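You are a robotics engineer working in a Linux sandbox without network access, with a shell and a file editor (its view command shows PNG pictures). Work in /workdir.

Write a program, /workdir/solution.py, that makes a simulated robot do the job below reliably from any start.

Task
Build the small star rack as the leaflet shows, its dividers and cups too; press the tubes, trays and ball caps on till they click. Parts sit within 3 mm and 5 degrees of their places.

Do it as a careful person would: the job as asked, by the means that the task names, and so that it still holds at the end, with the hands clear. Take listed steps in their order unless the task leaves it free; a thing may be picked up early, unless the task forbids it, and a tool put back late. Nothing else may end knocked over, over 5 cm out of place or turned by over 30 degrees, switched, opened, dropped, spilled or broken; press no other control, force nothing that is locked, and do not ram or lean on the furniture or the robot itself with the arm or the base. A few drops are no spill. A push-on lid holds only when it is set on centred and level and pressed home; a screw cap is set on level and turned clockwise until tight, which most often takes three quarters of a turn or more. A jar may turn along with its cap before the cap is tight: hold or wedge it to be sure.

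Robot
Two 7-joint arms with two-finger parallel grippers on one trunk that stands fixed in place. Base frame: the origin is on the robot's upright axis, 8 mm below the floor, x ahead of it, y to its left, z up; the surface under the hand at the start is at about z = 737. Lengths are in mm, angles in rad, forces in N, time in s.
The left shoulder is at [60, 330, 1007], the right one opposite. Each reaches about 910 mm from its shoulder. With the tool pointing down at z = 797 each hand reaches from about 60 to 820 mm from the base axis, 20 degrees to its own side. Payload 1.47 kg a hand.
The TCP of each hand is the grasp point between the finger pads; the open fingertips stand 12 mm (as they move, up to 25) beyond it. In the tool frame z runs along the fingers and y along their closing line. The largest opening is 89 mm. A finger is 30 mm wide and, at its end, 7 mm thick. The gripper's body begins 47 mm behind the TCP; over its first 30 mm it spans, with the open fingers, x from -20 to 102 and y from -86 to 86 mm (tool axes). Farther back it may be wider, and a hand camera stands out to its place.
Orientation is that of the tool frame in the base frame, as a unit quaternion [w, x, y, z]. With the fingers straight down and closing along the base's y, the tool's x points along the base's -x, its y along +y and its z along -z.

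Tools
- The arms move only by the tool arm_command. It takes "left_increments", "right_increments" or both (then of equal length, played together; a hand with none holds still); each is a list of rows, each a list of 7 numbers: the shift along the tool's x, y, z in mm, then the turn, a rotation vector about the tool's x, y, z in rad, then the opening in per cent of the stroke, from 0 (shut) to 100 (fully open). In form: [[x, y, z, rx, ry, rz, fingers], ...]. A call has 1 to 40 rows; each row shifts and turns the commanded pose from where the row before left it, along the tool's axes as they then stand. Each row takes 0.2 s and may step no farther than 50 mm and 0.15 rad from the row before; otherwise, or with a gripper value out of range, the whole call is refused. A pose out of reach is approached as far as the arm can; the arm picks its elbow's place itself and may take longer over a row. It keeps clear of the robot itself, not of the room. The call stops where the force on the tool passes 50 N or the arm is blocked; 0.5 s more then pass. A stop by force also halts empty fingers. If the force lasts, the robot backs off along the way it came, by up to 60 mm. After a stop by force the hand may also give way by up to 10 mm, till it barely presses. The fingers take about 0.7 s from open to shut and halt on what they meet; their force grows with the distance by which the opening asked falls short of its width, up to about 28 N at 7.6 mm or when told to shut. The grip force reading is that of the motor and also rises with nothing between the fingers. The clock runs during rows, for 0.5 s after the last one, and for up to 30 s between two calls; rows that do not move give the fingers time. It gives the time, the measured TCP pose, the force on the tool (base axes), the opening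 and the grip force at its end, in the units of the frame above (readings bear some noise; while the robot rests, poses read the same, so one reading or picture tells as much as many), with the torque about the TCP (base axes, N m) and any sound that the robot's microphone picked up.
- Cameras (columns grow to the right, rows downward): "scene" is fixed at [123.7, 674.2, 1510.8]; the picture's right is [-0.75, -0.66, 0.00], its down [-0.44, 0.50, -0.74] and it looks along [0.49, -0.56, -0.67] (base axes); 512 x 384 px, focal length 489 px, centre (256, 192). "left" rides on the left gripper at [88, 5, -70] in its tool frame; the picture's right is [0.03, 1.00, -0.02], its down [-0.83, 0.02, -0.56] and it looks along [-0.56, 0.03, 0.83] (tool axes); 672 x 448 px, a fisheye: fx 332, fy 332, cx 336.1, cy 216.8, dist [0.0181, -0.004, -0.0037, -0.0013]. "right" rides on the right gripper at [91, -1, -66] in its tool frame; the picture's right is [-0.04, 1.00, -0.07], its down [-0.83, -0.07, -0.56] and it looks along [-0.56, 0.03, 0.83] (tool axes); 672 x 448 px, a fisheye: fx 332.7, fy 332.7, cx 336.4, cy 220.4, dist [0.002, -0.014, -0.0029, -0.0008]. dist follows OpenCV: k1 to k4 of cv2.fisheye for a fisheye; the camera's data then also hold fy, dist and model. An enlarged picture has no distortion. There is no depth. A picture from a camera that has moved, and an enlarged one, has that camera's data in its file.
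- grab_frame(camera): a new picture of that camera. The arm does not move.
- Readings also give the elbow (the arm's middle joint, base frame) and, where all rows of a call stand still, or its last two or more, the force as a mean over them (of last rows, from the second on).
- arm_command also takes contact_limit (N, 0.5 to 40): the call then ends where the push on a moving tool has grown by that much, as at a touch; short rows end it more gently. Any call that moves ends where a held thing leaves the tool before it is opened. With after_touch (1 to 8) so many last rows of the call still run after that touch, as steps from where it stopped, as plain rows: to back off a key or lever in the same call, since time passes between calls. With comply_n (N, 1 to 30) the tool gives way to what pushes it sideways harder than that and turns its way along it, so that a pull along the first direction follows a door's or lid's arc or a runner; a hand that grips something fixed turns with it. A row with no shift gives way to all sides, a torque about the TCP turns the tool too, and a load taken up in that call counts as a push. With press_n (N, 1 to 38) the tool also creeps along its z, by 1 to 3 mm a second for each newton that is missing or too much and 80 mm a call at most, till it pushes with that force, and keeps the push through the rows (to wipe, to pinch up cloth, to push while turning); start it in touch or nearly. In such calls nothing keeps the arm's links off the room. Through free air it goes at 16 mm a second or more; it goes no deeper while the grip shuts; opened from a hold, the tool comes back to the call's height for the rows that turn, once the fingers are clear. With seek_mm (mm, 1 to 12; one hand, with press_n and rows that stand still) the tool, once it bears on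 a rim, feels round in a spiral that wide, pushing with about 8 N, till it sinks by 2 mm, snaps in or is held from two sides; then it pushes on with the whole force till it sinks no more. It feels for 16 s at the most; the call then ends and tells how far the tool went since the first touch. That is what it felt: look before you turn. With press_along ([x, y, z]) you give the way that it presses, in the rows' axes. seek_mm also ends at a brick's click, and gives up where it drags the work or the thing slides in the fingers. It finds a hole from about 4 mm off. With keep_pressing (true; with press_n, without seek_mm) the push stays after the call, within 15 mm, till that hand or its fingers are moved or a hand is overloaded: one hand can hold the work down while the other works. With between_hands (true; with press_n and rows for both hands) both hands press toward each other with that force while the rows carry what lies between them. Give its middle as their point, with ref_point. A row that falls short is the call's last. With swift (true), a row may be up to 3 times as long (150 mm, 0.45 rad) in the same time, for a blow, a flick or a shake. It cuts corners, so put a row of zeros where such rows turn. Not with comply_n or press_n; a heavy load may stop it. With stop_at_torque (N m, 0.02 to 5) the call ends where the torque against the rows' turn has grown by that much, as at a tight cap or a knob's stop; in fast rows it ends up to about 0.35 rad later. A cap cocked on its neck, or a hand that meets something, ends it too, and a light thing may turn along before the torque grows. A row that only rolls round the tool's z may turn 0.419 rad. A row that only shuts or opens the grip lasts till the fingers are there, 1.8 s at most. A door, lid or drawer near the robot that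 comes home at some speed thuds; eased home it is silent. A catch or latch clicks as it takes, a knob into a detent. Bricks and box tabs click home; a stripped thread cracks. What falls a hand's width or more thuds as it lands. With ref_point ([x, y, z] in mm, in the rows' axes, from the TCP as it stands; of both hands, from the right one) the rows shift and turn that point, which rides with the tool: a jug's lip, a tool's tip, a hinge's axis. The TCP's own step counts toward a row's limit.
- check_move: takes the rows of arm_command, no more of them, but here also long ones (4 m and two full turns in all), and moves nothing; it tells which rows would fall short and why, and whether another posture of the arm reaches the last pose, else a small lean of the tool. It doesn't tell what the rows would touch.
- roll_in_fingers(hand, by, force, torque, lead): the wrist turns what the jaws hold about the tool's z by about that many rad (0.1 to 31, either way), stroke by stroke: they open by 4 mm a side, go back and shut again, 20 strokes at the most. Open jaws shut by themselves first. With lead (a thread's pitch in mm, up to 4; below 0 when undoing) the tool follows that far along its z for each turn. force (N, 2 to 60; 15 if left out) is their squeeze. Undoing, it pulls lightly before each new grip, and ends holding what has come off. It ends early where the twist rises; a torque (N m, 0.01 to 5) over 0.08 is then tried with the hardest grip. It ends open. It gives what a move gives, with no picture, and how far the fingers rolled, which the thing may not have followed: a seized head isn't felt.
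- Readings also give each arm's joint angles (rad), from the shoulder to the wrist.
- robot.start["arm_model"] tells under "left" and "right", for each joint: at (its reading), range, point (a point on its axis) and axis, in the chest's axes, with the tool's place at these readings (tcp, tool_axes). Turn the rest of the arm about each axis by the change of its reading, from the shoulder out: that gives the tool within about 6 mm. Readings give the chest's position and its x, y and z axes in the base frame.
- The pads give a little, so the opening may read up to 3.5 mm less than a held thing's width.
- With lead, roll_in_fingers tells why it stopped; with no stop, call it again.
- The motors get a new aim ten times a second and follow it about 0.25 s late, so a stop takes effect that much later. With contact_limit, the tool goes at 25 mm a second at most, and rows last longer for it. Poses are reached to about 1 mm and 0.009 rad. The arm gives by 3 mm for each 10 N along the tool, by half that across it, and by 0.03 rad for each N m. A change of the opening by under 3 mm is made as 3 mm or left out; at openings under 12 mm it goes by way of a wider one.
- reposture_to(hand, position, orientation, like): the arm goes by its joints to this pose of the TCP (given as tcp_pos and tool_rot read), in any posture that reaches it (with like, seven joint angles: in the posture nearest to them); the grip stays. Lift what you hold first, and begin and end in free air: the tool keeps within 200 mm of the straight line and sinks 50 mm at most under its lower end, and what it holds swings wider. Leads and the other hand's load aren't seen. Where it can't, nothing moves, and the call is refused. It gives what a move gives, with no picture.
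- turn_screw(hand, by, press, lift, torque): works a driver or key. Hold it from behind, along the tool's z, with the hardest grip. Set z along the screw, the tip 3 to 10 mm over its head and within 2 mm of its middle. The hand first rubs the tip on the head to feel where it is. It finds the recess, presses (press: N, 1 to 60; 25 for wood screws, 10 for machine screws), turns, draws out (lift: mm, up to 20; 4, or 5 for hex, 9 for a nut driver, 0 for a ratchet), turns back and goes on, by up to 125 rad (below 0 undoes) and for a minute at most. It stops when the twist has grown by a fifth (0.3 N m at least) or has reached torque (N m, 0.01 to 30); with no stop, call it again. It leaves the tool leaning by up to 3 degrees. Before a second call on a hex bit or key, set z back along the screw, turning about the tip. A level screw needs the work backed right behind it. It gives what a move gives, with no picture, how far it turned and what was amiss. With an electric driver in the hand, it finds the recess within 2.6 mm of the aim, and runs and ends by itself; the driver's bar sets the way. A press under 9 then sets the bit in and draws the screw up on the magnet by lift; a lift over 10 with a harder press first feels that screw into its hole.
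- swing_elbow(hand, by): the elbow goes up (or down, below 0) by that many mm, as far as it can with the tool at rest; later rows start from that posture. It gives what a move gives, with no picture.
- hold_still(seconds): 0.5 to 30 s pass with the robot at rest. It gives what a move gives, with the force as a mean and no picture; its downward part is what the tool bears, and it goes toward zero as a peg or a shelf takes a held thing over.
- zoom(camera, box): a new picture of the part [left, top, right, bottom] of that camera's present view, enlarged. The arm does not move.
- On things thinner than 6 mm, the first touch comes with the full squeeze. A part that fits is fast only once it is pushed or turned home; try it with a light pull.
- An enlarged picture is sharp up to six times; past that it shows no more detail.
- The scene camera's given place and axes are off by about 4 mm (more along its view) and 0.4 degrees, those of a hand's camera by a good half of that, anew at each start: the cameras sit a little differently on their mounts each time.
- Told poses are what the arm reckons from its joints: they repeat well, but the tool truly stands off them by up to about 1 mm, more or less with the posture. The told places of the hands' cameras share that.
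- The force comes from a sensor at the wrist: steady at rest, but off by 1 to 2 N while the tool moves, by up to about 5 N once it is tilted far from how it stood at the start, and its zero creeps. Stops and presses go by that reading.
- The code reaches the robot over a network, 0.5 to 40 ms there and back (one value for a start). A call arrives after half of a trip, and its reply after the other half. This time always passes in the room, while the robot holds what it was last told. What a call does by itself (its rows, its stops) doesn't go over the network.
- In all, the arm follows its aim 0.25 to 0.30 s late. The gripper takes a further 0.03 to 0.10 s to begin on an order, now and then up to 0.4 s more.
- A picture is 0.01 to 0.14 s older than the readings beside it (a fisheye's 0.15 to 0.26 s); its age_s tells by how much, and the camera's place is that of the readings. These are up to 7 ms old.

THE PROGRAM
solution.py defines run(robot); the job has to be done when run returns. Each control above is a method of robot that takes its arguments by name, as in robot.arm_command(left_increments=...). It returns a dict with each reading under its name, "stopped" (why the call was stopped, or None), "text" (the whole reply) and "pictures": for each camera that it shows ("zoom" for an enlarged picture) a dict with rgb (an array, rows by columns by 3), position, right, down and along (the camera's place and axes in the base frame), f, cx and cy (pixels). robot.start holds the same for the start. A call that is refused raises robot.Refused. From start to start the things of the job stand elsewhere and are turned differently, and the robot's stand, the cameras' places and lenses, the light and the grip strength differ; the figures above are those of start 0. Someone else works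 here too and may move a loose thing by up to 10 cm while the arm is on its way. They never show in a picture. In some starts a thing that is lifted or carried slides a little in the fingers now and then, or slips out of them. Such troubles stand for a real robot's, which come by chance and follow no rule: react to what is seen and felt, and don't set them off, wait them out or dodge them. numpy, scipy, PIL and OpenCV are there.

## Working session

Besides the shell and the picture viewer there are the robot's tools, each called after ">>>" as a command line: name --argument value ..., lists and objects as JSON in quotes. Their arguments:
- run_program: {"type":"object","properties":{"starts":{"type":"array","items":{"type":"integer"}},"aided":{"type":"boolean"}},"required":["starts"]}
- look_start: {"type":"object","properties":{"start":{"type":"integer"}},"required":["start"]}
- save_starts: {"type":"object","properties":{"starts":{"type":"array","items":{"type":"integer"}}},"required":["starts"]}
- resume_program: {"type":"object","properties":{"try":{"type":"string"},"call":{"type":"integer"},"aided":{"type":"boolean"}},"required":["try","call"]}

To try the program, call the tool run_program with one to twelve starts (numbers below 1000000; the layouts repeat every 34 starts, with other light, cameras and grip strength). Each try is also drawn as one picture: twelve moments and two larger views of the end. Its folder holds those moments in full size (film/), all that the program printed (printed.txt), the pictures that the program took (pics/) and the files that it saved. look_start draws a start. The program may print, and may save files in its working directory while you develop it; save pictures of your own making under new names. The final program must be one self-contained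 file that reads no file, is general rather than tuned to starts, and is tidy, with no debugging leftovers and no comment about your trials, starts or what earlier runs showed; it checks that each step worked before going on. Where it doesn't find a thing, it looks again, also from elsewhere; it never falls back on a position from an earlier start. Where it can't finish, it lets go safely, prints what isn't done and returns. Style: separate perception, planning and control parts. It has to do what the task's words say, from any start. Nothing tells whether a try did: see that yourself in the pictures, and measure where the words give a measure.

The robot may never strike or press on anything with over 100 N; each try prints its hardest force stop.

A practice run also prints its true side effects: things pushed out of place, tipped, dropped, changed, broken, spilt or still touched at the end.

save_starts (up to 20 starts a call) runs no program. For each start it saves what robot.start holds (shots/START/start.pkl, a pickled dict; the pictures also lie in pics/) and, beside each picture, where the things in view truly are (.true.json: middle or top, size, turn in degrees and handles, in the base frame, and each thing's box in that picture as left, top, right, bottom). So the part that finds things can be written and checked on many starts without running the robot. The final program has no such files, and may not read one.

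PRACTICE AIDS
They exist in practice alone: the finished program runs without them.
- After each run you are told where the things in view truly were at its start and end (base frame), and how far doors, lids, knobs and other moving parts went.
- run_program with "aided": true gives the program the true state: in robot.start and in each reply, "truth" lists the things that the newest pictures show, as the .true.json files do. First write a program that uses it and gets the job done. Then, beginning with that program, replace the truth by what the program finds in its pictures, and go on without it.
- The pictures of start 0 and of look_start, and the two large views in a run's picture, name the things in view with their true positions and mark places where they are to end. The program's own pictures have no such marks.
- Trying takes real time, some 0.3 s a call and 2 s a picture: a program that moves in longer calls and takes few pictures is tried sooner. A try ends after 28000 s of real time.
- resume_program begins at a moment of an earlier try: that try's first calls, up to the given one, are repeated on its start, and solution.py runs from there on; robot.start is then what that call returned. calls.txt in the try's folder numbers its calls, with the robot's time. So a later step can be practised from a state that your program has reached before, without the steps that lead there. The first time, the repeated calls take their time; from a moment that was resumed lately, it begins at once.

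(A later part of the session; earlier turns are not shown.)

```bash
cd /workdir && cat src/75_skills.py
```

```text
# ======================================================================================
# CONTROL: looking, taking, putting and pressing
# ======================================================================================

# Half the width (mm) of an enlarged picture of each kind, and how far over its seat each first meets the rack.
CLOSE_UP = {"tray": 125, "divider": 75, "tube": 48, "cap": 32, "cup": 55}
ENTRY = {"tray": PEG, "divider": RIM - FLOOR_TOP, "tube": PEG, "cap": PEG, "cup": 16.0}
HOVER = 16.0
# The force (N) under which the chamfers guide each kind in, and where to aim, try after try, if they don't:
# mm along the pads, where the hand's camera is least sure, mm across them, and degrees about the upright.
GUIDING = {"tray": 7.0, "divider": 4.0, "tube": 10.0, "cap": 10.0, "cup": 4.0}
NUDGES = [(0, 0, 0), (0, 0, 0), (-1.4, 0, 0), (0, 1, 0), (0, -1, 0), (1.4, 0, 0), (0, 0, 0.7), (0, 0, -0.7),
          (-1.4, 1.6, 0), (-1.4, -1.6, 0), (1.4, 1.6, 0), (1.4, -1.6, 0), (-3, 0, 0), (3, 0, 0), (0, 0, 0)]
# Where to press each push fit, one spot after the other till it clicks.
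PRESS_SPOTS = {"tray": [(x, y, FLOOR_TOP) for x, y in ((0, 0), (25, 0), (-25, 0), (0, 18), (0, -18))],
               "tube": [Z * TUBE_LENGTH] * 3, "cap": [Z * (BALL_HEIGHT + BALL_RADIUS)] * 3}
TOUCH, PRESS = 4.0, (14.0, 23.0, 31.0, 37.0, 42.0)


class Hands:
    """Both arms at work on a scene; one works while the other rests."""

    def __init__(self, robot, scene):
        self.scene = scene
        self.arms = [Arm(robot, side) for side in ("left", "right")]
        self.searches = 0

    @property
    def loads(self):
        return [arm.load.part for arm in self.arms if arm.load]

    def terrain(self, without=None):
        return Terrain(self.scene.board, self.scene.others(without))

    def other(self, arm):
        return self.arms[arm is self.arms[0]]

    def rest(self, arm):
        if arm.busy:
            arm.follow(plan_route(arm, self.terrain(), arm.rest))
            if abs(arm.joints[2]) > 0.8:
                arm.unwind()
            if not arm.load and arm.asked < STROKE:
                arm.set_opening(STROKE)
            arm.busy = False

    def travel(self, arm, goal, opening=None, alone=True):
        """Brings a hand to a goal; an arm that can't get there, or winds itself up, starts anew from its rest pose."""
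        if alone:
            self.rest(self.other(arm))
        for again in (False, True):
            if again:
                self.rest(arm)
            route = plan_route(arm, self.terrain(), goal, opening)
            if len(route) < 4 or arm.can_follow(route):
                arm.busy = True
                if opening is not None:
                    arm.asked = opening
                arm.follow(route)
                if again or len(route) < 4 or not arm.wound:
                    return
        raise arm.failure(goal, "can't get to where it should go")

    def lift_clear(self, arm, least=0.0):
        """Goes straight up till the fingers, and what they hold, are over everything near them."""
        points = finger_points(round(arm.opening))
        if arm.load:
            points = np.vstack([points, apply(arm.load.held, HULLS[arm.load.part.kind])])
        rise = max(self.terrain().rise_in_transit(apply(arm.aim, points), 6) + 5, least)
        if rise > 1:
            arm.move(shifted(arm.aim, Z * min(rise, 90)), 9)

    def view_of(self, target, distance, way=-Z, spin=None):
        """Brings a camera to where it sees a target, from farther off if there is no room, and gives that arm."""
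        try:
            arm, tool = plan_look(self.arms, self.terrain(), target, distance, way, spin)
        except Trouble:
            if distance > 450:
                raise
            return self.view_of(target, distance + 50, way, spin)
        self.travel(arm, tool, None if arm.load else STROKE)
        return arm

    def survey(self):
        """Looks over the whole table, if need be once more from elsewhere, and finds the board and the parts."""
        spots = [(370, 340), (590, 360), (590, 120), (370, 110), (370, -110), (590, -120), (590, -360), (370, -340)]
        views = [self.view_of(np.array((x, y, BOARD_GUESS)), 360, spin=math.pi).look() for x, y in spots]
        board = find_board(views)
        if board.support < 0.6:
            views += [self.view_of(np.array((1.3 * x - 140, 1.2 * y, BOARD_GUESS)), 300).look() for x, y in spots[::-1]]
            board = find_board(views)
        if board.support < SURE:
            raise Trouble("the board is not to be seen")
        self.scene.board = shifted(board.at, Z * 1.5)
        self.scene.find(views)
        if not self.scene.parts:
            raise Trouble("no part is to be seen")
        self.scene.level_board()
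        for view in views:
            self.scene.rule_out(view, view.eye)
        self.search(self.scene.missing, 6)

    def study(self, colour, spot):
        """Looks at a spot from several sides for a missing part of a colour; gives that part, or None."""
        ways = [-Z] + [unit((math.cos(side), math.sin(side), -1.3)) for side in np.arange(8) * math.pi / 4]
        views = []
        for _ in range(4):
            def cost(way):
                overlap = sum(max(0.9 - angle_between(way, spot - view.eye), 0) for view in views)
                return overlap + hidden_share(spot, way, self.scene.parts)

            ways.sort(key=cost)
            views.append(self.view_of(spot, 340 if (colour, "tray") in KIT else 240, ways.pop(0)).look())
        return self.scene.find_tumbled(views, self.loads, colour, spot)

    def lose(self, part):
        """Gives up what is known of a part, and studies its spot afresh."""
        self.scene.forget(part)
        self.study(part.colour, part.middle)

    def clear_doubts(self):
        """Looks from close by at the parts that have not been seen well."""
        for part in self.scene.loose:
            if part.doubtful and part in self.scene.parts:
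                try:
                    arm = self.view_of(part.middle, 300 if part.kind == "tray" else 210)
                except Trouble:
                    self.scene.forget(part)
                    raise
                self.inspect(arm, part)

    def search(self, lacking, most=12):
        """Looks for the sorts that lacking() names, each time where they are likeliest, till it names none."""
        scene, views, studied = self.scene, [], []
        self.clear_doubts()
        while lacking() and len(views) < most:
            spot, self.searches = scene.likeliest_spot(lacking()), self.searches + 1
            ways = [-Z] + [unit((math.cos(side), math.sin(side), -1.3)) for side in self.searches + np.arange(6)]
            way = min(ways, key=lambda way: hidden_share(spot, way, scene.built))
            if scene.built and len(views) == 2:
                spot, way = scene.top_tray.middle, -Z
            try:
                views.append(self.view_of(spot, 330 if len(views) % 3 < 2 else 250, way).look())
            except Trouble:
                views.append(self.view_of((spot + scene.board[:3, 3]) / 2, 380, way).look())
            scene.rule_out(views[-1], spot)
            scene.find(views[-8:], self.loads, spot, (230, 280))
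            self.clear_doubts()
            for colour, place in scene.sightings(views[-1], self.loads):
                wanted = any(colour == other for other, _ in lacking())
                if wanted and len(studied) < 5 and all(length(place - other) > 45 for other in studied):
                    studied.append(place)
                    self.study(colour, place)

    def inspect(self, arm, part):
        """Fits a loose part from close by, and tells whether it lies as it seemed to; its neighbours are checked too."""
        scene, wide = self.scene, arm.look()
        scene.forget_moved(wide, part)
        close = wide if part.kind == "tray" else arm.look(part.middle, CLOSE_UP[part.kind] + 6)
        if scene.refit(part, close) and (not part.doubtful or scene.stands_out(part, wide)):
            part.doubtful = False
            if scene.missing(self.loads):
                scene.find([wide], self.loads, part.middle, (200, 200))
            return True
        scene.forget(part)
        for colour, place in scene.sightings(wide, self.loads):
            if colour == part.colour and length((place - part.middle)[:2]) < CLOSE_UP[part.kind] and self.study(colour, place):
                break
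        return False

    def examine(self, arm, part):
        if not self.inspect(arm, part):
            raise Trouble(f"the {part} does not lie as it seemed to")

    def lined_up(self, view):
        """A list with the view, shifted so that the top tray stands where it is known to; empty if that tray is not seen."""
        tray = self.scene.top_tray
        return [view] if register(view.mask(self.scene.others(tray) + self.loads), tray.shape, tray.at) else []

    def side_views(self, arm, target, radius):
        """What the resting arm sees of a target at the rack."""
        view = self.other(arm).look(target, radius)
        view.hand.add_solids(hand_shape(arm.opening, arm.mount), arm.at)
        return self.lined_up(view)

    def look_at_load(self, arm, at_rack=False):
        """Measures how the hand holds its load and, at the rack, where that stands; tells whether the load was seen.

        The hand's own camera sees a divider edge-on, and a cap from the side if it leans, so there the other arm helps."""
        load, part = arm.load, arm.load.part
        if arm.opening < arm.asked + 0.35 * min(load.grasp.width, 3):
            raise Slipped(arm)
        if part.kind == "cap" and arm.opening < 2 * SLEEVE_RADIUS - 3:
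            load.lodge(arm.opening)
            return False
        part.at = arm.at @ load.held
        views = [arm.look()] + ([arm.look(part.middle - 8 * Z, CLOSE_UP[part.kind] + 6)] if part.kind in ROUND else [])
        if at_rack:
            self.see_rack(arm, views)
        fit = fit_held(load, [view.mask(self.scene.parts) for view in views])
        if at_rack and (fit.support < SURE or part.kind == "divider" or (part.kind == "cap" and arm.at[2, 0] < -0.45)):
            views[1:1] = self.side_views(arm, part.middle - 15 * Z, 70 if part.kind in ROUND else 100)
            fit = fit_held(load, [view.mask(self.scene.parts) for view in views])
        edge_on = part.kind == "divider" and load.grasp.width < SHOULDER and len(views) < 2
        if fit.support > SURE and not edge_on:
            load.held = inverse(views[0].tool) @ fit.at
        part.at = arm.at @ load.held
        return fit.support > SURE

    def grip(self, pick, part, origin):
        """Shuts the fingers on a part; as they reach farther when they shut, tips on the floor shut no more than need be."""
        arm = pick.arm
        arm.set_opening(pick.grasp.width - 9 if pick.grasp.by_the_tips else 0)
        arm.load = Load(part, pick.grasp, inverse(pick.tool) @ part.at, origin)
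        if not pick.grasp.fits(arm.opening):
            slipped = Slipped(arm)
            arm.failures.append(pick.tool)
            arm.set_opening(min(max(pick.grasp.opening, arm.opening + 4), STROKE))
            raise slipped

    def pull_free(self, arm):
        """Lifts a load off gently, as the board would come along with one that is wedged; that is levered out."""
        start, at = arm.aim, arm.aim @ arm.load.held
        for side, force in ((0, 5), (1, 4), (-1, 4), (1, 7.5), (-1, 7.5)):
            pivot = at @ pose(Y * side * 50)
            tipped = pivot @ pose(axes=turn(X * -side * 11 * DEG)) @ inverse(pivot) @ start
            if not (side and arm.feel(tipped, force)) and not arm.feel(shifted(tipped, Z * 15), force):
                return
            arm.command(arm.line_to(start, 5))
        stuck = arm.failure(start, f"can't get the {arm.load.part} loose")
        self.let_go(arm)
        raise stuck

    def pick_up(self, part, goal, grasps=usual_grasps):
        """Takes a loose part so that it can go to a goal, if there is one, and gives the arm; None if no arm can do that."""
        arm = None
        for _ in range(4):
            terrain = self.terrain(part)
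            pick = plan_pick(self.arms, terrain, part, goal, grasps(self.arms, terrain, part))
            if pick is None:
                return None
            fingers = apply(pick.tool, finger_points(round(pick.grasp.opening)))
            over = shifted(pick.tool, Z * max(APPROACH, terrain.top + TUBE_LENGTH + 12 - fingers[:, 2].min()))
            distance, angle = gap_between(pick.arm.aim, over)
            if pick.arm is arm and distance < 14 and angle < 0.3:
                break
            arm = pick.arm
            self.travel(arm, over, pick.grasp.opening)
            self.examine(arm, part)
        arm = pick.arm
        self.travel(arm, over, pick.grasp.opening)
        part.examined = part.studied = False
        way = [pick.tool @ pose(-Z * 20)] * bool(abs(pick.tool[2, 1]) > 0.15) + [pick.tool]
        if any(arm.feel(tool, TOUCH + 1) > 3.5 for tool in way):
            raise arm.failure(pick.tool, f"met something on its way to the {part}")
        if pick.grasp.by_the_tips and not arm.stopped:
            arm.feel(shifted(pick.tool, -Z * 5), TOUCH - 1, 1.5)
        self.scene.parts.remove(part)
        self.grip(pick, part, part.at)
        self.pull_free(arm)
        self.lift_clear(arm)
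        self.look_at_load(arm)
        if part.kind == "cap" and (safer := plan_retreat(arm, self.terrain(), self.scene.board)) is not None:
            self.travel(arm, safer)
        return arm

    def drag(self, part):
        """Slides a part, under shut fingertips, to where it has more room; tells whether there was a way to."""
        plan = plan_drag(self.arms, self.scene, part)
        if plan is None:
            return False
        arm, tool, move = plan
        self.travel(arm, shifted(tool, Z * (TUBE_LENGTH + 12)), 0)
        if arm.feel(shifted(tool, Z * 5), TOUCH) > 3.5 or not (arm.stopped or arm.feel(shifted(tool, -Z * 6), TOUCH - 1.5, 1.5)):
            raise arm.failure(tool, f"did not come down on the {part}")
        arm.wipe(move, TOUCH)
        self.lift_clear(arm)
        part.at, part.studied = shifted(part.at, move), False
        self.examine(self.view_of(part.middle, 210), part)
        return True

    def shove_rack(self, part):
        """Slides the rack away from a part that lies close to it; tells whether there was a way to."""
        scene, plan = self.scene, plan_shove(self.arms, self.scene, part)
        if plan is None:
            return False
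        arm, tool, move = plan
        self.travel(arm, shifted(tool, Z * TUBE_LENGTH), SHOVING_OPENING)
        if arm.feel(tool, TOUCH) > 3.5:
            raise arm.failure(tool, "met something on its way to the rack")
        left = arm.feel(shifted(tool, move + RUN_UP * unit(move)), 3 * TOUCH)
        scene.move_rack(shifted(scene.rack, max(length(move) - left, 0) * unit(move)))
        arm.move(shifted(arm.aim, -2 * RUN_UP * unit(move)))
        self.lift_clear(arm)
        part.examined = part.studied = False
        arm = self.view_of(scene.top_tray.middle, 280)
        self.see_rack(arm, [arm.look()])
        return True

    def hand_over(self, giver, goal):
        """Has the other hand take a load in such a way that it can go to a goal, and gives that arm."""
        taker, load = self.other(giver), giver.load
        tool, pick = plan_hand_over(giver, taker, self.terrain(), goal)
        self.rest(giver)
        self.travel(taker, pick.tool @ pose(-Z * STAND_OFF), pick.grasp.opening + 6)
        self.travel(giver, tool @ pose(-Z * STAND_OFF), alone=False)
        giver.move(tool)
        before = tool @ load.held
        self.look_at_load(giver)
        pick.tool = load.part.at @ inverse(before) @ pick.tool
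        try:
            taker.move(pick.tool @ pose(-Z * APPROACH))
            if taker.feel(pick.tool, TOUCH) > 3.5:
                raise taker.failure(pick.tool, f"met something on its way to the {load.part}")
            self.grip(pick, load.part, load.origin)
            giver.load = None
            giver.set_opening(load.grasp.opening)
        finally:
            for arm in (giver, taker):
                if not arm.load:
                    arm.move(arm.aim @ pose(-Z * STAND_OFF))
        self.rest(giver)
        return taker

    def carry_over(self, arm, goal, height):
        """Brings the load to a height over a goal."""
        tool = plan_put(arm, self.terrain(), goal)
        if tool is None:
            raise Trouble(f"the {arm.load.part} can't be put down as it is held")
        self.travel(arm, shifted(tool, Z * height))

    def let_go(self, arm):
        """Opens the fingers and rises; the load is then part of the scene again."""
        load, arm.load = arm.load, None
        load.part.at = self.scene.come_to_rest(load.part.kind, arm.at @ load.held)
        self.scene.parts.append(load.part)
        arm.set_opening(load.grasp.opening)
        self.lift_clear(arm)

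    def set_down(self, arm, goal):
        """Puts the load down on the board; if it comes to rest early at a second spot too, it is let go there."""
        self.carry_over(arm, goal, TUBE_LENGTH + 14)
        self.look_at_load(arm)
        tool = tool_for(arm, goal)
        arm.move(shifted(tool, Z * (TUBE_LENGTH + 8)))
        if arm.feel(shifted(tool, Z * 5), TOUCH) > 8 and not arm.load.balked:
            arm.load.balked = True
            raise arm.failure(tool, f"met something as it put the {arm.load.part} down")
        if not arm.stopped:
            arm.feel(shifted(tool, -Z * 5), TOUCH - 1.5, 1.5)
        self.let_go(arm)

    def abandon_load(self, arm):
        """Lowers a load, if there is one, till it rests on something, and lets go."""
        if arm.load:
            lowest = apply(arm.aim @ arm.load.held, HULLS[arm.load.part.kind])[:, 2].min()
            arm.busy = True
            arm.feel(shifted(arm.aim, Z * (self.scene.board[2, 3] - BOARD_THICKNESS - lowest)), TOUCH)
            self.let_go(arm)

    def see_rack(self, arm, views, without=None):
        """Fits the rack in an arm's views, and looks for it if it is not there. Behind a held tray, the other arm sees it."""
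        scene, screened = self.scene, arm.load and arm.load.part.kind == "tray"
        if not scene.fit_rack(views, self.loads, without) and not (screened and self.side_views(arm, scene.top_tray.middle, 150)):
            for way in (-Z, (0, 0.6, -1), (0, -0.6, -1)):
                if scene.find_rack(self.view_of(scene.top_tray.middle, 280, way).look()):
                    break
            raise RackMoved("the rack is not where it was")

    def enter(self, arm, tool, slack):
        """Lowers the load from over its seat toward a tool pose, and tells whether it got there but for some slack."""
        kind, clicks = arm.load.part.kind, arm.clicks
        arm.settle(shifted(tool, Z * (ENTRY[kind] + 2.5)))
        arm.feel(shifted(tool, Z * (2.5 if kind == "cap" else -1)), GUIDING[kind], 1.5)
        if arm.clicks > clicks and arm.stopped:
            arm.feel(shifted(tool, -Z), TOUCH, 1.5)
        return arm.clicks > clicks or arm.at[2, 3] - tool[2, 3] < slack

    def seat(self, arm, seat):
        """Lowers the load into its seat in the rack, and lets go."""
        scene, part, clicks = self.scene, arm.load.part, arm.clicks
        height = ENTRY[part.kind] + HOVER
        self.carry_over(arm, scene.rack @ seat, height)
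        for count, (*nudge, yaw) in enumerate(NUDGES):
            if not self.look_at_load(arm, True):
                raise Trouble(f"the {part} is askew in the hand")
            tool = tool_for(arm, scene.rack @ seat @ level_pose(0, 0, 0, yaw * DEG))
            tool = shifted(tool, nudge @ unit(tool[:3, :2].T * (1, 1, 0)))
            distance, angle = gap_between(arm.aim, shifted(tool, Z * height))
            if distance > 8 or angle > 0.09:
                self.carry_over(arm, scene.rack @ seat, height)
            elif self.enter(arm, tool, SEATED + (2.7 if part.kind == "tube" and count else 0.5)):
                break
            else:
                arm.move(shifted(arm.aim, Z * (tool[2, 3] + height - arm.aim[2, 3])), 6)
        else:
            raise Trouble(f"the {part} does not go into its place")
        part.home = arm.clicks > clicks
        if part.kind in ROUND and not part.home:
            if not self.look_at_load(arm) or offset_between(part.kind, scene.rack @ seat, part.at) > 12:
                raise Trouble(f"the {part} has moved in the hand")
        part.seat = seat if part.kind in ROUND else inverse(scene.rack) @ nearest_like(part.kind, scene.rack @ seat, part.at)
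        self.let_go(arm)
        scene.move_rack(scene.rack)

    def check_seated(self, part):
        """Looks whether a part sits at its seat; if in doubt, from more sides. One that does not is loose again."""
        arm = max(self.arms, key=lambda arm: arm.busy)
        scene, views = self.scene, [arm.look()]
        self.see_rack(arm, views, None if part.kind == "tray" else part)
        if part.kind != "tray":
            views += self.side_views(arm, part.middle, 100)
        if scene.is_seated(part, views):
            return
        ways = [side * scene.rack[:3, 0] - 1.3 * Z for side in (1, -1)]
        views = [view for way in ways for view in self.lined_up(self.view_of(part.middle, 220, way).look())]
        if not scene.is_seated(part, views):
            self.lose(part)
            raise Trouble(f"the {part} did not stay in its place")

    def press(self, part, spot):
        """Presses a spot of a part down with shut fingertips, and tells whether there was a click."""
        arm, tool = plan_press(self.arms, self.terrain(), apply(part.at, spot))
        self.travel(arm, shifted(tool, Z * 15), 0)
        before, clicks = apply(part.at, spot), arm.clicks
        self.see_rack(arm, [arm.look()])
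        tool = shifted(tool, apply(part.at, spot) - before)
        arm.move(shifted(tool, Z * 9), 5)
        idle = arm.force
        if arm.feel(shifted(tool, -Z * 6), TOUCH - 1, 2.0):
            arm.bear_down(PRESS, idle)
        arm.move(shifted(tool, Z * 15), 6)
        return arm.clicks > clicks

    def finish(self, part):
        """Presses a seated part home where it is a push fit; without a click to tell that it is there, it is looked at."""
        for spot in PRESS_SPOTS.get(part.kind, []):
            part.home = self.press(part, spot)
            if part.home:
                return
            self.check_seated(part)
        if part.kind in PRESS_SPOTS:
            print(f"A {part} was pressed and looks to be in its place, but no click was heard.")
        else:
            self.check_seated(part)
        part.home = True
```

```bash
cd /workdir && W=150 ./lg 40 107 985 1150 all | head -90; grep -c "" runs/040_start107/log.txt; cat runs/040_start107/printed.txt | tail -22
```

```text
 986.2 #703 go l 28 [538.3 329.3 853.3] tilt 14 spin 90 err [0.8 -0.2 0.7] r[0 -0.2 0.1] q3 2.0
 986.2 #703 SET_DOWN
 990.5 #705 go l 17 [537.9 261 857.3] tilt 15 spin 164 err [-0.3 0 0.2] r[0.2 0 0.2] q3 2.0
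 994.8 #706 go l 17 [560.8 479.9 1114.9] tilt 26 spin -90 err [0.8 -0.1 -0.1] r[0.1 0.1 -0.3] q3 1.8
 999.0 #708 go l 17 [538.9 260.6 857.4] tilt 15 spin 163 err [0.7 -0.4 0.3] r[0.1 -0.2 0.1] q3 2.0
 999.0 #710 held cap f131 s0.81 n141 moved [-5.6 -1 -3.3] r[-14.4 69.6 18.8]
1001.4 #711 go l 3 [537.8 262 850.1] tilt 15 spin 168 err [0.9 -0.8 -0.1] r[0.1 0.2 -0.2] q3 2.0
1005.1 #712 feel l 4.0 left 0.0 off [0.2 0 0.] r[-0.1 0.2 -0.2] F [0.3 -0.2 0.3]
1006.8 #713 feel l 2.5 left 4.9 off [0.6 0.3 4.8] r[0.1 0.2 -0.2] F [0.3 -0.3 0.5]
1007.8 #714 opening 38.80048906052273 -> 38.6 F [0.2 -0.3 0.3]
1010.3 #715 go l 9 [537.6 262.5 851.7] tilt 15 spin 168 err [0.7 -0.3 0.4] r[0 0 -0.2] q3 2.0
1012.9 #717 go l 8 [476.3 279 877.6] tilt 12 spin 150 err [0.7 -0.1 0.2] r[0 0.1 0.1] q3 1.2
1012.9 #719 refit white cap f132 True s0.94 [522.7 252.1 751.6] tilt 83 moved [0.7 -1.1 -0.] r[-7 -13.2 2.3]
1012.9 #719 pick? white cap [528 263 753.] left grasp 10 w21 lean 57 slant -0.00 cost 2.0
1018.0 #721 go l 16 [534.8 277.3 849.4] tilt 57 spin 64 err [0 0 -0.4] r[-0.2 0.1 0.3] q3 1.1
1018.0 #723 refit white cap f133 True s0.93 [523.2 252.5 751.6] tilt 83 moved [0.6 0.3 0.] r[0 0 -0.3]
1018.0 #723 pick? white cap [529 264 753.] left grasp 10 w21 lean 57 slant -0.00 cost 1.8
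1020.1 #724 go l 1 [534.8 277.3 849.4] tilt 57 spin 63 err [-0.7 -0.3 -0.4] r[-0.1 0.1 -0.1] q3 1.1
1024.1 #725 feel l 5.0 left 0.0 off [0.2 -0.7 0.7] r[-0.1 0.1 0.1] F [0.1 0.1 -0.3]
1025.4 #726 opening 0 -> 19.9 F [0.1 0.2 0.]
1026.8 #727 feel l 5 left 0.0 off [-0.2 -0.5 0.5] r[-0.2 0.1 0.] F [0.3 0.1 -0.3]
1029.2 #728 go l 8 [535.2 277.3 852.2] tilt 57 spin 63 err [-0.3 -0.3 0.8] r[-0.1 0 0.1] q3 1.1
1029.2 #730 held cap f134 s0.88 n148 moved [-2 0.1 0.8] r[4.1 -0.7 7.4]
1029.2 #730 SEAT
1035.4 #732 go l 21 [437.8 -31.2 1061.2] tilt 25 spin -6 err [-0.6 -0.7 0.3] r[0 -0.1 -0.1] q3 2.3
1044.8 #734 go l 40 [559.6 480 1115.4] tilt 26 spin -90 err [-0.4 0 0.4] r[-0.1 0 -0.] q3 1.9
1048.1 #736 HEARD thud
1048.1 #736 STOP stopped in row 14 (left hand): the held thing left the tool; the commanded pose is now the measured one
1048.1 #736 RECOVER the white cap is not in the left hand
1048.1 #736 == STEP 9 white cap cpu 113
1048.1 #736 SEARCH
1050.3 #738 go l 6 [478.3 305 998.8] tilt 13 spin 149 err [-0.4 -0.2 -0.1] r[0.1 -0.1 -0.2] q3 2.2
1054.7 #739 go l 18 [559.9 479.4 1114.4] tilt 26 spin -90 err [-0.1 -0.6 -0.6] r[-0.2 0 -0.2] q3 1.9
1058.2 #740 reposture_to
1062.6 #742 go l 18 [478.8 305.7 998.4] tilt 13 spin 149 err [0.1 0.5 -0.5] r[0 -0.4 -0.1] q3 0.2
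1062.6 #743 find f135 missing {('white', 'cap'): 1}
1062.6 #743 STUDY
1069.2 #745 go l 22 [325.2 294.5 902.7] tilt 12 spin -60 err [0.2 0.8 0.3] r[0 0 -0.3] q3 0.8
1071.8 #748 go l 8 [295.5 206.4 863.4] tilt 39 spin -90 err [0.2 0.5 -0.4] r[-0.1 0 -0.1] q3 1.4
1080.2 #751 go l 37 [287.9 306.9 912.1] tilt 12 spin 0 err [0 0 -0.1] r[-0.1 0 0.1] q3 -0.2
1087.9 #754 go l 33 [310.7 321.9 909.2] tilt 13 spin -120 err [0.5 0.3 0.2] r[0 0.1 -0.3] q3 0.3
1087.9 #755 tumbled f136 white [272.5 320.7 750.9] None
1087.9 #755 STUDY
1093.3 #757 go l 11 [343.7 372.5 902.4] tilt 12 spin -59 err [0.6 0.2 0.1] r[-0.1 0 0.1] q3 0.7
1095.9 #760 go l 8 [313.3 284.8 863.2] tilt 39 spin -90 err [-0.1 0.2 -0.5] r[-0.2 0.2 0.1] q3 1.2
1100.6 #763 go l 18 [306.6 422.5 911.3] tilt 0 spin 0 err [0.6 0.3 0.2] r[0.1 0 -0.1] q3 0.5
1105.2 #766 go l 18 [329.1 400.7 909.6] tilt 13 spin -120 err [0.8 0.4 0.6] r[-0.2 0.1 -0.1] q3 0.1
1105.2 #767 tumbled f137 white [290.6 399.4 750.8] None
1110.0 #769 go l 8 [493.4 255.4 999.8] tilt 13 spin -120 err [0.1 0 0.9] r[0.2 0 -0.1] q3 0.6
1110.0 #770 find f138 white cap [350 461 753.] t82? missing {}
1115.7 #772 go l 14 [402.8 445.9 877.5] tilt 13 spin -30 err [0 -0.4 0.3] r[0.2 -0.2 -0.1] q3 0.6
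1115.7 #774 refit white cap f139 False s0.31 [347.3 473.5 751.4] tilt 83 moved [0 0 0.] r[0 0 0.]
1115.7 #774 STUDY
1118.9 #776 go l 6 [356.7 558.9 905.2] tilt 13 spin -30 err [-0.8 -0.1 0.7] r[0.2 -0.2 -0.3] q3 0.3
1124.9 #779 go l 25 [308.4 533.9 908.6] tilt 13 spin 150 err [0.1 -0.7 0.1] r[0.2 -0.1 0.4] q3 -0.0
1129.5 #782 go l 18 [330.4 593.1 909.8] tilt 12 spin -89 err [0.1 -0.2 -0.1] r[0 -0.1 0.3] q3 -0.1
1136.3 #785 go l 29 [295.4 559.7 912.2] tilt 12 spin 59 err [0 -0.7 0.2] r[-0.3 0.1 -0.1] q3 -0.3
1136.3 #786 tumbled f140 white [307.4 572.3 750.4] None
1142.8 #788 go l 16 [493.4 104.9 1153.2] tilt 12 spin 90 err [-0.1 -0.1 -0.4] r[0.1 -0.1 0.] q3 0.3
1142.8 #789 find f141 missing {('white', 'cap'): 1}
1142.8 #789 SEARCH
1792
Stopped: no hand can get at the white cap.
Steps not done: 9 (white cap), 10 (purpl
wall 5090 sim 4861 cpu 922 calls 2593
```

```bash
cd /workdir && cat src/40_tracking.py
```

```text
# ======================================================================================
# PERCEPTION: what is known of the table, and keeping it up to date
# ======================================================================================

# The support of a fit that tells that a part is there, and of one that leaves no doubt about how it lies.
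SURE, CLEAR = 0.42, 0.68
# How far (mm) any point of a part may seem to be from its place in the rack, with the errors of the pictures.
SEATED = 4.5
SEARCH_SPOTS = grid(steps(220, 20), steps(500, 20), [12])


def fit_held(load, views):
    """Fits a part between the fingers, where it may have slid or turned; the pose is in the base frame."""
    shape, tool = load.part.shape, views[0].tool
    at, pads = tool @ load.held, tool @ pose(load.grasp.pad)
    best = Fit(at)
    for shift, swivel, step in ((3, 4, 0.7), (12, 24, 1.3)):
        if load.part.kind == "cap":
            fit = fit_cap(at, views, tool[:3, :3], [(shift, 2 * (load.grasp.width > 2 * BALL_RADIUS), shift)], 20.0)
        else:
            guess = search_pose(shape, at, views, pads, (shift, 0, shift), (0, swivel, 0), step)
            guess = search_pose(shape, guess, views, pads, (0, 0, 0), (2 * (load.part.kind != "tube"), 0, 0), 0.7)
            free = Freedom(pads, (shift / 2, 0.3, shift / 2), (1.5, swivel / 2, 1))
            fit = refine_pose(shape, guess, views, free, at, (1.4, 0.9, 0.6, 0.4))
        if fit.support > best.support + 0.03:
            best = fit
        if best.support > 0.7:
            break
    if load.part.kind == "divider":
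        flipped = edge_support(shape, best.at @ pose(Z * SHOULDER, turn(X * math.pi)), views)
        best = flipped if flipped.support > best.support + 0.06 else best
    return best


class Scene:
    """The board and the parts that are on it or in the rack; a part that is held or lost is not among them.

    odds tells, for each sort, how likely a lost one is at each search spot; mirages are what only seemed to be parts."""

    def __init__(self):
        self.board, self.parts, self.mirages = level_pose(505, 0, BOARD_GUESS), [], []
        self.odds = {sort: np.ones(len(SEARCH_SPOTS)) for sort in KIT}

    @property
    def built(self):
        return [part for part in self.parts if part.seat is not None]

    @property
    def loose(self):
        return [part for part in self.parts if part.seat is None]

    @property
    def rack(self):
        return self.built[0].at @ inverse(self.built[0].seat)

    @property
    def top_tray(self):
        return [part for part in self.built if part.kind == "tray"][-1]

    def others(self, part):
        return [other for other in self.parts if other is not part]

    def bears(self, part):
        """Whether a loose part lies on or in the rack."""
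        if not self.built:
            return False
        hull = apply(inverse(self.rack) @ part.at, HULLS[part.kind])
        return hull[:, 2].min() > PEG and (np.abs(hull.mean(0)[:2]) < POSTS[0] + 30).all()

    def move_rack(self, rack):
        for part in self.built:
            part.at = rack @ part.seat

    def missing(self, held=()):
        """How many of each colour and kind are not accounted for."""
        known = [part.sort for part in self.parts + list(held)]
        return {sort: count - known.count(sort) for sort, count in KIT.items() if known.count(sort) < count}

    def floors(self, cells, in_trays=True):
        """Where a part may rest, as heights, each with the cells that it covers: board, table and the trays' insides."""
        trays = [(tray.at[2, 3] + FLOOR_TOP, (np.abs((cells - tray.at[:2, 3]) @ tray.at[:2, :2]) < POSTS[0] - 5).all(-1))
                 for tray in self.parts if in_trays and tray.kind == "tray"]
        local, top = (cells - self.board[:2, 3]) @ self.board[:2, :2], self.board[2, 3]
        outside, bare = off_board(self.board, cells), ~np.any([covers for _, covers in trays], 0)
        return [(top, bare & (outside < 4)), (top - BOARD_THICKNESS, bare & (outside > 0) & on_bare_table(local))] + trays

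    def find(self, views, held=(), middle=None, half=(310, 560)):
        """Adds the missing parts that some views show, within a window."""
        overhead = Overhead(views, self.board, self.board[:2, 3] if middle is None else middle[:2], half)
        for (colour, kind), count in self.missing(held).items():
            floors = self.floors(overhead.cells, middle is not None and kind != "tray")
            self.parts += find_parts(overhead, colour, kind, count, self.parts, floors, self.mirages)

    def level_board(self):
        """Takes the board's height from the parts that stand on it, which tell it better than its rim."""
        feet = [part.at[2, 3] for part in self.loose if part.kind != "tray" and tilt_of(part.at) < 0.1]
        feet = [foot for foot in feet if abs(foot - self.board[2, 3]) < 4]
        if len(feet) > 3:
            self.board = shifted(self.board, Z * (np.median(feet) - self.board[2, 3]))

    def expect(self, part, place):
        """Notes near what place to look for a part that goes missing."""
        self.odds[part.sort] = np.exp(-length((apply(self.board, SEARCH_SPOTS) - place)[:, :2]) / 130)

    def forget(self, part):
        """Takes a part off the list, as it is not where it seemed to be."""
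        self.parts.remove(part)
        if off_board(self.board, part.middle) > 15:
            self.mirages.append(part)
        if not part.doubtful:
            self.expect(part, part.middle)

    def rule_out(self, view, target):
        """Lowers the odds where a view shows the table, and a little round what it was meant to show."""
        spots = apply(self.board, SEARCH_SPOTS)
        seen = trust(view, spots, view.project(spots)) * ~view.mask(self.parts).blockers.hides(spots, view.eye)
        for odds in self.odds.values():
            odds /= 1 + 4 * seen + 0.7 * (length((spots - target)[:, :2]) < 90)

    def likeliest_spot(self, sorts):
        """Where to look next for lost parts of some sorts."""
        spots, odds = apply(self.board, SEARCH_SPOTS), sum(self.odds[sort] for sort in sorts)
        for part in self.parts:
            odds[part.shape.distance(apply(inverse(part.at), spots)) < 8] = 0
        return spots[ndimage.uniform_filter(odds.reshape(23, -1), 5, mode="constant").argmax()]

    def come_to_rest(self, kind, at, sight=Z):
        """A pose set right: levelled if it is nearly a usual one, and on a floor if one is near along a line of sight."""
        middle = apply(at, PROBES[kind].mean(0))
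        ups = [(at @ move)[:3, :3] @ rest[2, :3] for rest, _ in RESTS[kind] for move in SYMMETRIES[kind]]
        level = pose(middle, swing(max(ups, key=lambda up: up[2]), Z)) @ shifted(at, -middle)
        rest = level if offset_between(kind, level, at) < 3.5 else at
        skin = apply(rest, SKINS[kind])
        outside = off_board(self.board, skin)
        bounds = [np.max(self.board[2, 3] - BOARD_THICKNESS * (outside > doubt) - skin[:, 2]) for doubt in (-4, 4)]
        in_trays = [height - skin[:, 2].min() for height, covers in self.floors(middle[:2])[2:] if covers]
        gap = min([np.clip(0, *bounds)] + in_trays, key=abs)
        return shifted(rest, sight * gap / sight[2]) if abs(gap) < (7.5 if kind == "cap" else 3.5 * (rest is level)) else at

    def sightings(self, view, held):
        """The colours of missing parts that a view shows, each with its spot."""
        return [(colour, spot) for colour, kind in self.missing(held)
                for spot in Silhouette(view, self.board, colour, self.parts).patches(LEAST_AREA[kind])[:2]]

    def find_tumbled(self, views, held, colour, spot):
        """Adds the missing part of a colour that views from several sides show at a spot, and gives it, or None."""
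        silhouettes = [Silhouette(view, self.board, colour, self.parts) for view in views]
        fits = {kind: fit_tumbled(kind, silhouettes, spot) for other, kind in self.missing(held) if other == colour}
        kind = max(fits, key=lambda kind: fits[kind].support)
        part = Part(colour, kind, self.come_to_rest(kind, fits[kind].at))
        if fits[kind].support < SURE or fits[kind].count < 60 or contrast(silhouettes, part) < 0:
            return None
        part.studied = True
        self.parts.append(part)
        return part

    def refit(self, part, view):
        """Fits a loose part again in a close view, and tells whether it is there as it was thought to be."""
        views = [view.mask(self.others(part))]
        if part.kind == "cap":
            fit = fit_cap(part.at, views, swing(Z, part.middle - view.eye), [(20, 20, 0), (2, 2, 16)], 1.5)
            fit.at = self.come_to_rest(part.kind, fit.at, view.eye - part.middle)
        else:
            fit = fit_resting(part.kind, part.at, views, 6, not part.studied)
        if part.studied and fit.support < CLEAR:
            fit = refine_pose(part.shape, fit.at, views, Freedom(pose(part.middle), (2, 2, 1), (3, 3, 3)))
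        if fit.support < (SURE + 0.1 if part.studied else CLEAR) or fit.count < 30:
            return False
        part.at, part.examined = fit.at, True
        return True

    def stands_out(self, part, view):
        return contrast([Silhouette(view, self.board, part.colour, self.others(part))], part) > 0.05

    def forget_moved(self, view, target):
        """Drops the loose parts near a target that a view should show, and does not."""
        for part in self.loose:
            if part is not target and length(part.middle - target.middle) < 220:
                view.mask(self.others(part))
                before = edge_support(part.shape, part.at, [view])
                points = apply(part.at, PROBES[part.kind])
                in_sight = view.holds(view.project(points), 20) & ~view.blockers.hides(points, view.eye, 2.0)
                if in_sight.mean() > 0.7 and before.support < 0.33 and view.scale(part.middle) > 1.1:
                    if fit_resting(part.kind, part.at, [view], 5, False).support < 0.33:
                        self.forget(part)

    def fit_rack(self, views, also=(), without=None):
        """Fits the rack by its top tray and the tubes on it, and tells whether it is still there."""
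        built = [part for part in self.built if part is not without]
        level = max(part.seat[2, 3] for part in built if part.kind == "tray")
        shape, top = Shape(), [part for part in built if part.kind in ("tray", "tube") and part.seat[2, 3] > level - 1]
        for part in top:
            shape.add(part.shape, part.seat)
        for view in views:
            view.mask([part for part in self.parts if part not in top] + list(also))
        middle = apply(self.rack, Z * (level + RIM))
        frame = level_pose(*middle, yaw_of(self.rack))
        rack = frame @ pose(-Z * (level + RIM))
        for shift, yaw, step in ((3, 1.5, 0.8), (14, 8, 1.8)):
            guess = search_pose(shape, rack, views, frame, (shift, shift, 0), (0, 0, yaw), step)
            guess = search_pose(shape, guess, views, frame, (2, 2, 3), (0, 0, 0), 0.8)
            fit = refine_pose(shape, guess, views, Freedom(frame, (shift, shift, 1.5), (0.3, 0.3, yaw)), rack)
            if fit.support > SURE + 0.1:
                break
        if fit.support > SURE:
            self.move_rack(fit.at)
        return fit.support > SURE

    def find_rack(self, view):
        """Finds the rack by its top tray where it has been moved farther, and tells whether it has."""
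        tray = self.top_tray
        overhead = Overhead([view], self.board, tray.middle[:2], (260, 260))
        found = find_parts(overhead, tray.colour, "tray", 1, self.loose, [(tray.at[2, 3], True)])
        if found:
            self.move_rack(nearest_like("tray", found[0].at, tray.at) @ inverse(tray.seat))
        return bool(found)

    def fit_seated(self, part, views):
        """Fits a part that should be at its seat, apart from the rest of the rack."""
        for view in views:
            view.mask(self.others(part))
        frame = part.at @ pose(Z * {"cup": HOOK_UNDERSIDE, "tray": PEG}.get(part.kind, 0))
        round_ = part.kind in ROUND
        guess = search_pose(part.shape, shifted(part.at, Z * 3), views, frame, (0, 0, 6), (3, 3, 0), 0.7)
        free = Freedom(frame, (0.4, 0.4, 4) if round_ else (1, 1, 4), (1.5, 1.5, 0) if round_ else (2, 2, 1))
        return refine_pose(part.shape, guess, views, free, part.at, (1.4, 0.9, 0.6, 0.4))

    def is_seated(self, part, views):
        fit = self.fit_seated(part, views)
        return fit.support > 0.55 and offset_between(part.kind, part.at, fit.at) < SEATED
```

```bash
cd /workdir && W=130 ./lg 40 107 900 986 all | grep -v "refit\|feel\|opening" | head -40; grep -n -i "repost" runs/040_start107/calls.txt | head -8; cat dev/tap.py | head -70
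```

```text
 905.7 #660 settle 7 [0.5 0.5 -0.2] r[0.5 -0.1 -0.]
 908.1 #663 held cap f126 s0.92 n148 moved [0 0.1 0.] r[0 -0.2 0.5]
 911.4 #665 go l 3 [573.8 -18.1 1059.5] tilt 25 spin -81 err [-0.1 -0.7 -0.4] r[0.1 0.1 -0.] q3 0.9
 911.4 #665 FINISH
 911.4 #665 PRESS
 916.9 #667 go l 18 [558.7 480 1114.1] tilt 26 spin -89 err [-1.3 0 -0.9] r[0 -0.2 0.3] q3 0.6
 922.2 #670 go r 14 [575.6 -34.3 1070.3] tilt 0 spin 149 err [-0.5 -0.3 -0.8] r[-0.1 0.1 -0.2] q3 -0.0
 922.2 #671 rack f127 True s0.88 moved [-0.4 -0.1 -1.3] r[0 0 0.1] tilt 0.08
 923.5 #672 go r 2 [576.5 -33.7 1063.5] tilt 0 spin 149 err [0.6 0.1 -0.4] r[-0.1 0.1 -0.2] q3 -0.0
 925.5 #673 F [-0.5 0.3 0.4] [576.8 -33.6 1055.9]
 927.2 #674 F [0.2 0.5 12.] [576.1 -33.8 1055.7]
 928.8 #675 F [0.5 0.7 21.4] [576 -33.6 1055.3]
 930.1 #676 HEARD snap
 933.0 #678 go r 3 [576.4 -33.7 1070.4] tilt 0 spin 150 err [0.5 0.1 0.5] r[0.1 0.3 0.2] q3 -0.0
 933.0 #678 == STEP 9 white cap cpu 98
 933.0 #678 SEARCH
 933.0 #678 SEARCH
 937.2 #679 go r 15 [561 -480.3 1114.4] tilt 26 spin 90 err [1 -0.3 -0.6] r[0.2 0 0.3] q3 -0.4
 946.1 #683 go l 29 [371.5 328.5 875.4] tilt 13 spin 60 err [0.4 -0.7 -1.3] r[-0.1 -0.1 0.3] q3 0.6
 946.1 #685 pick? white cap [356 277 753.] None
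 946.1 #685 RELAY white cap
 946.1 #685 pick? white cap [356 277 753.] left grasp 0 w30 lean 15 slant 0.06 cost 4.5
 956.0 #688 go l 9 [358.3 269.1 851.7] tilt 14 spin 91 err [0.8 -0.7 -1.1] r[-0.1 0 0.1] q3 1.1
 956.0 #690 pick? white cap [356 277 753.] left grasp 0 w30 lean 15 slant 0.06 cost 4.4
 958.6 #691 go l 1 [357.8 269.7 852.] tilt 14 spin 90 err [0.5 -0.2 -0.8] r[-0.2 0 0.1] q3 1.1
 968.4 #696 go l 8 [357.8 268.7 852.1] tilt 14 spin 90 err [0.5 -1.2 -0.8] r[-0.2 0 0.1] q3 1.1
 968.4 #698 held cap f130 s0.86 n144 moved [-2.6 -0.1 3.2] r[2.6 -27.1 -8.7]
 973.0 #700 go l 14 [538 328.7 852.2] tilt 14 spin 90 err [0.5 -0.8 -0.4] r[-0.1 0 0.] q3 2.0
 979.7 #701 go l 29 [559.9 478.9 1115.6] tilt 26 spin -90 err [-0.1 -1.1 0.6] r[0.2 0 -0.1] q3 1.8
740:740 1058.2 s reposture_to
983:983 1513.4 s reposture_to
1067:1067 1666.8 s reposture_to
1113:1113 1781.0 s reposture_to
1321:1321 2229.5 s reposture_to
1414:1414 2391.8 s reposture_to
1598:1598 2778.6 s reposture_to
1750:1750 3102.2 s reposture_to


# ---------------------------------------------------------------- dev tap (not in the final build)
import pickle, time, traceback, os
np.set_printoptions(precision=1, suppress=True, linewidth=200)
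_T = dict(t=0, n=0, log=open('log.txt', 'w'), fits=[], k=0, truth=None)
def _log(*a): print('%6.1f #%d' % (_T['t'], _T['n']), *a, file=_T['log'], flush=True)
def _p(t): return '%s r%s' % (t[:3, 3], turn_of(t) / DEG)
def _d(a, b): return '%s r%s' % (a[:3, 3] - b[:3, 3], turn_of(a @ inverse(b)) / DEG)
class _Tap:
    def __init__(s, r): s.r = r; s.start = r.start; s.Refused = r.Refused
    def __getattr__(s, k):
        def f(**kw):
            r = getattr(s.r, k)(**kw); _T['n'] += 1; _T['t'] = r.get('t', _T['t']); _T['reply'] = r
            if r.get('heard'): _log('   HEARD', r['heard'])
            if r.get('stopped') and 'as much as was asked' not in r['stopped']: _log('   STOP', r['stopped'])
            if k == 'check_move':
                if 'every row is in reach' not in r['text']: _log('   CHECK', r['text'][:300].replace('\n', ' '))
            elif k not in ('arm_command', 'zoom', 'grab_frame'): _log('   ', k)
            return r
        return f
def _wrap(owner, name, before=None, after=None):
    old = owner[name] if isinstance(owner, dict) else getattr(owner, name)
    def new(*a, **kw):
        if before: before(*a, **kw)
        r = old(*a, **kw)
        if after: after(r, *a, **kw)
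        return r
    owner.__setitem__(name, new) if isinstance(owner, dict) else setattr(owner, name, new)
def _rec(tag, views, **kw):
    _T['k'] += 1
    _T['fits'].append(dict(k=_T['k'], tag=tag, views=[dict(v.meta, solids=(v.blockers.frames, v.blockers.halves, v.blockers.rounds)) for v in views if hasattr(v, 'meta')], **kw))
    return 'f%d' % _T['k']
def _look_after(v, arm, *a, **k):
    v.meta = dict(n=_T['n'], side=arm.side, camera=v.camera, told=v.told, tool=v.tool, focal=v.focal, centre=v.centre, lens=v.lens, opening=arm.opening, mount=arm.mount)
    cv2.imwrite('v%04d.jpg' % _T['n'], v.rgb[..., ::-1], [cv2.IMWRITE_JPEG_QUALITY, 96, cv2.IMWRITE_JPEG_SAMPLING_FACTOR, cv2.IMWRITE_JPEG_SAMPLING_FACTOR_444])
_G = globals()
_wrap(Arm, 'look', after=_look_after)
_wrap(Arm, 'feel', after=lambda r, s, goal, force, *a: _log('   feel', s.side[0], force, 'left %.1f' % r, 'off', _d(s.at, goal), 'F', s.force))
_wrap(Chain, 'give', lambda s, q, f: _log('      F', np.array(_T['reply'][('left' if s.shoulder[1] > 0 else 'right') + '_wrist_force']), np.array(_T['reply'][('left' if s.shoulder[1] > 0 else 'right') + '_tcp_pos'])))
_wrap(Arm, 'settle', lambda s, g: _T.__setitem__('n0', _T['n']), lambda r, s, g: _log('   settle', _T['n'] - _T['n0'], _d(s.at, g)))
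def _reg0(v, *a): _T['cam'] = v.camera
def _reg1(ok, v, *a): v.meta['camera'] = v.camera; _log('   register', ok, 's%.2f' % _T['sup'], (v.camera - _T['cam'])[:3, 3])
_wrap(_G, 'register', _reg0, _reg1)
_wrap(Arm, 'set_opening', after=lambda r, s, w: _log('   opening', w, '->', s.opening, 'F', s.force))
_wrap(Arm, 'follow', after=lambda r, s, poses: _log('   go', s.side[0], len(poses), s.at[:3, 3], 'tilt %d spin %d' % (angle_between(s.at[:3, 2], -Z) / DEG, spin_of(s.at) / DEG), 'err', _d(s.at, poses[-1]), 'q3 %.1f' % s.joints[2]))
_wrap(_G, 'fit_held', after=lambda f, load, views: _log('   held', load.part.kind, _rec('held', views, kind=load.part.kind, at=f.at, prior=views[0].tool @ load.held, pad=load.grasp.pad, width=load.grasp.width), 's%.2f n%d' % (f.support, f.count), 'moved', _d(pose(-load.grasp.pad) @ inverse(views[0].tool) @ f.at @ inverse(load.held) @ pose(load.grasp.pad), pose())))
def _refit0(s, part, views): _T['was'] = part.at
_wrap(Scene, 'refit', _refit0, lambda ok, s, part, views: _log('   refit', part, _rec('refit', [views], kind=part.kind, at=part.at, prior=_T['was']), ok, 's%.2f' % (edge_support(part.shape, part.at, [views]).support if ok else _T['sup']), part.at[:3, 3], 'tilt %.0f' % (tilt_of(part.at) / DEG), 'moved', _d(part.at, _T['was'])))
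def _rack0(s, *a, **k): _T['was'] = s.rack
def _rack1(ok, s, views, also=(), without=None):
    top = max((p for p in s.built if p.kind == 'tray' and p is not without), key=lambda p: p.seat[2, 3])
    _log('   rack', _rec('rack', views, kind='tray', at=top.at, prior=_T['was'] @ top.seat), ok, 's%.2f' % _T['sup'], 'moved', _d(top.at, _T['was'] @ top.seat), 'tilt %.2f' % (tilt_of(s.rack) / DEG))
_wrap(_G, 'refine_pose', after=lambda f, *a, **k: _T.__setitem__('sup', f.support))
_wrap(Scene, 'fit_rack', _rack0, _rack1)
_wrap(Scene, 'fit_seated', after=lambda f, s, part, views: _log('   seated', part, _rec('seated', views, kind=part.kind, at=f.at, prior=part.at), 's%.2f n%d' % (f.support, f.count), 'off', _d(inverse(part.at) @ f.at, pose())))
def _find0(s, *a, **k): _T['parts'] = list(s.parts)
_wrap(Scene, 'find', _find0, lambda r, s, views, *a, **k: _log('find', _rec('find', views, board=s.board, parts=[(p.colour, p.kind, p.at, p.seat) for p in _T['parts']], args=a[1:], new=[(p.colour, p.kind, p.at) for p in s.parts if p not in _T['parts']]), '; '.join('%s %s t%d%s' % (p, p.middle.round(), tilt_of(p.at) / DEG, '?' * bool(p.doubtful)) for p in s.parts if p not in _T['parts']), 'missing', s.missing()))
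_wrap(Scene, 'find_tumbled', _find0, lambda p, s, views, held, colour, spot: _log('tumbled', _rec('tumbled', views, board=s.board, parts=[(q.colour, q.kind, q.at, q.seat) for q in _T['parts']], args=(colour, spot), new=[(p.colour, p.kind, p.at)] if p else []), colour, spot, p and '%s %s t%d s%.2f' % (p, p.middle.round(), tilt_of(p.at) / DEG, edge_support(p.shape, p.at, views).support)))
_wrap(Scene, 'forget_moved', _find0, lambda r, s, view, target: [_log('   FORGOT', p, p.middle, _rec('forgot', [view.mask(s.parts)], kind=p.kind, at=p.at, prior=p.at)) for p in _T['parts'] if p not in s.parts])
_wrap(_G, 'plan_pick', after=lambda p, arms, t, part, goal, gs: _log(' pick?', part, part.middle.round(), p and '%s grasp %d w%.0f lean %.0f slant %.2f cost %.1f' % (p.arm.side, gs.index(p.grasp), p.grasp.width, angle_between(p.tool[:3, 2], -Z) / DEG, p.tool[2, 1], p.cost)))
_wrap(_G, 'choose_site', after=lambda r, arms, s, base: _log('site', _p(r), 'from', _p(base.at), 'board', _p(s.board)))
for _n in ('set_down', 'seat', 'press', 'finish', 'search', 'hand_over', 'study', 'drag', 'shove_rack'): _wrap(Hands, _n, lambda *a, _n=_n, **k: _log(' ' + _n.upper()))
_wrap(Arm, 'wipe', after=lambda r, s, move, f: _log('   wipe', move, s.at[:3, 3], 'F', s.force))
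for _n in ('relay', 'recover', 'make_room'): _wrap(Job, _n, lambda s, a, *b, _n=_n: _log(_n.upper(), a))
def _state(job):
    import copy
    d = dict(board=job.scene.board, parts=[(p.colour, p.kind, p.at, p.seat, p.home) for p in job.scene.parts], arms=[(a.mount, a.told_mount, a.aim, a.asked, a.busy, a.lens.__dict__ | dict(rgb=None, tones=None, _field=None, _open=None, cues=None, hand=None, blockers=None)) for a in job.hands.arms], model={k: job.hands.arms[0].robot.start[k] for k in ('arm_model', 'chest position', 'chest axes')})
    _T.setdefault('states', {})[_T['n']] = d
def _add0(job, step): _state(job); _log('== STEP', LEAFLET.index(step) + 1, step.colour, step.kind, 'cpu %.0f' % time.process_time())
```

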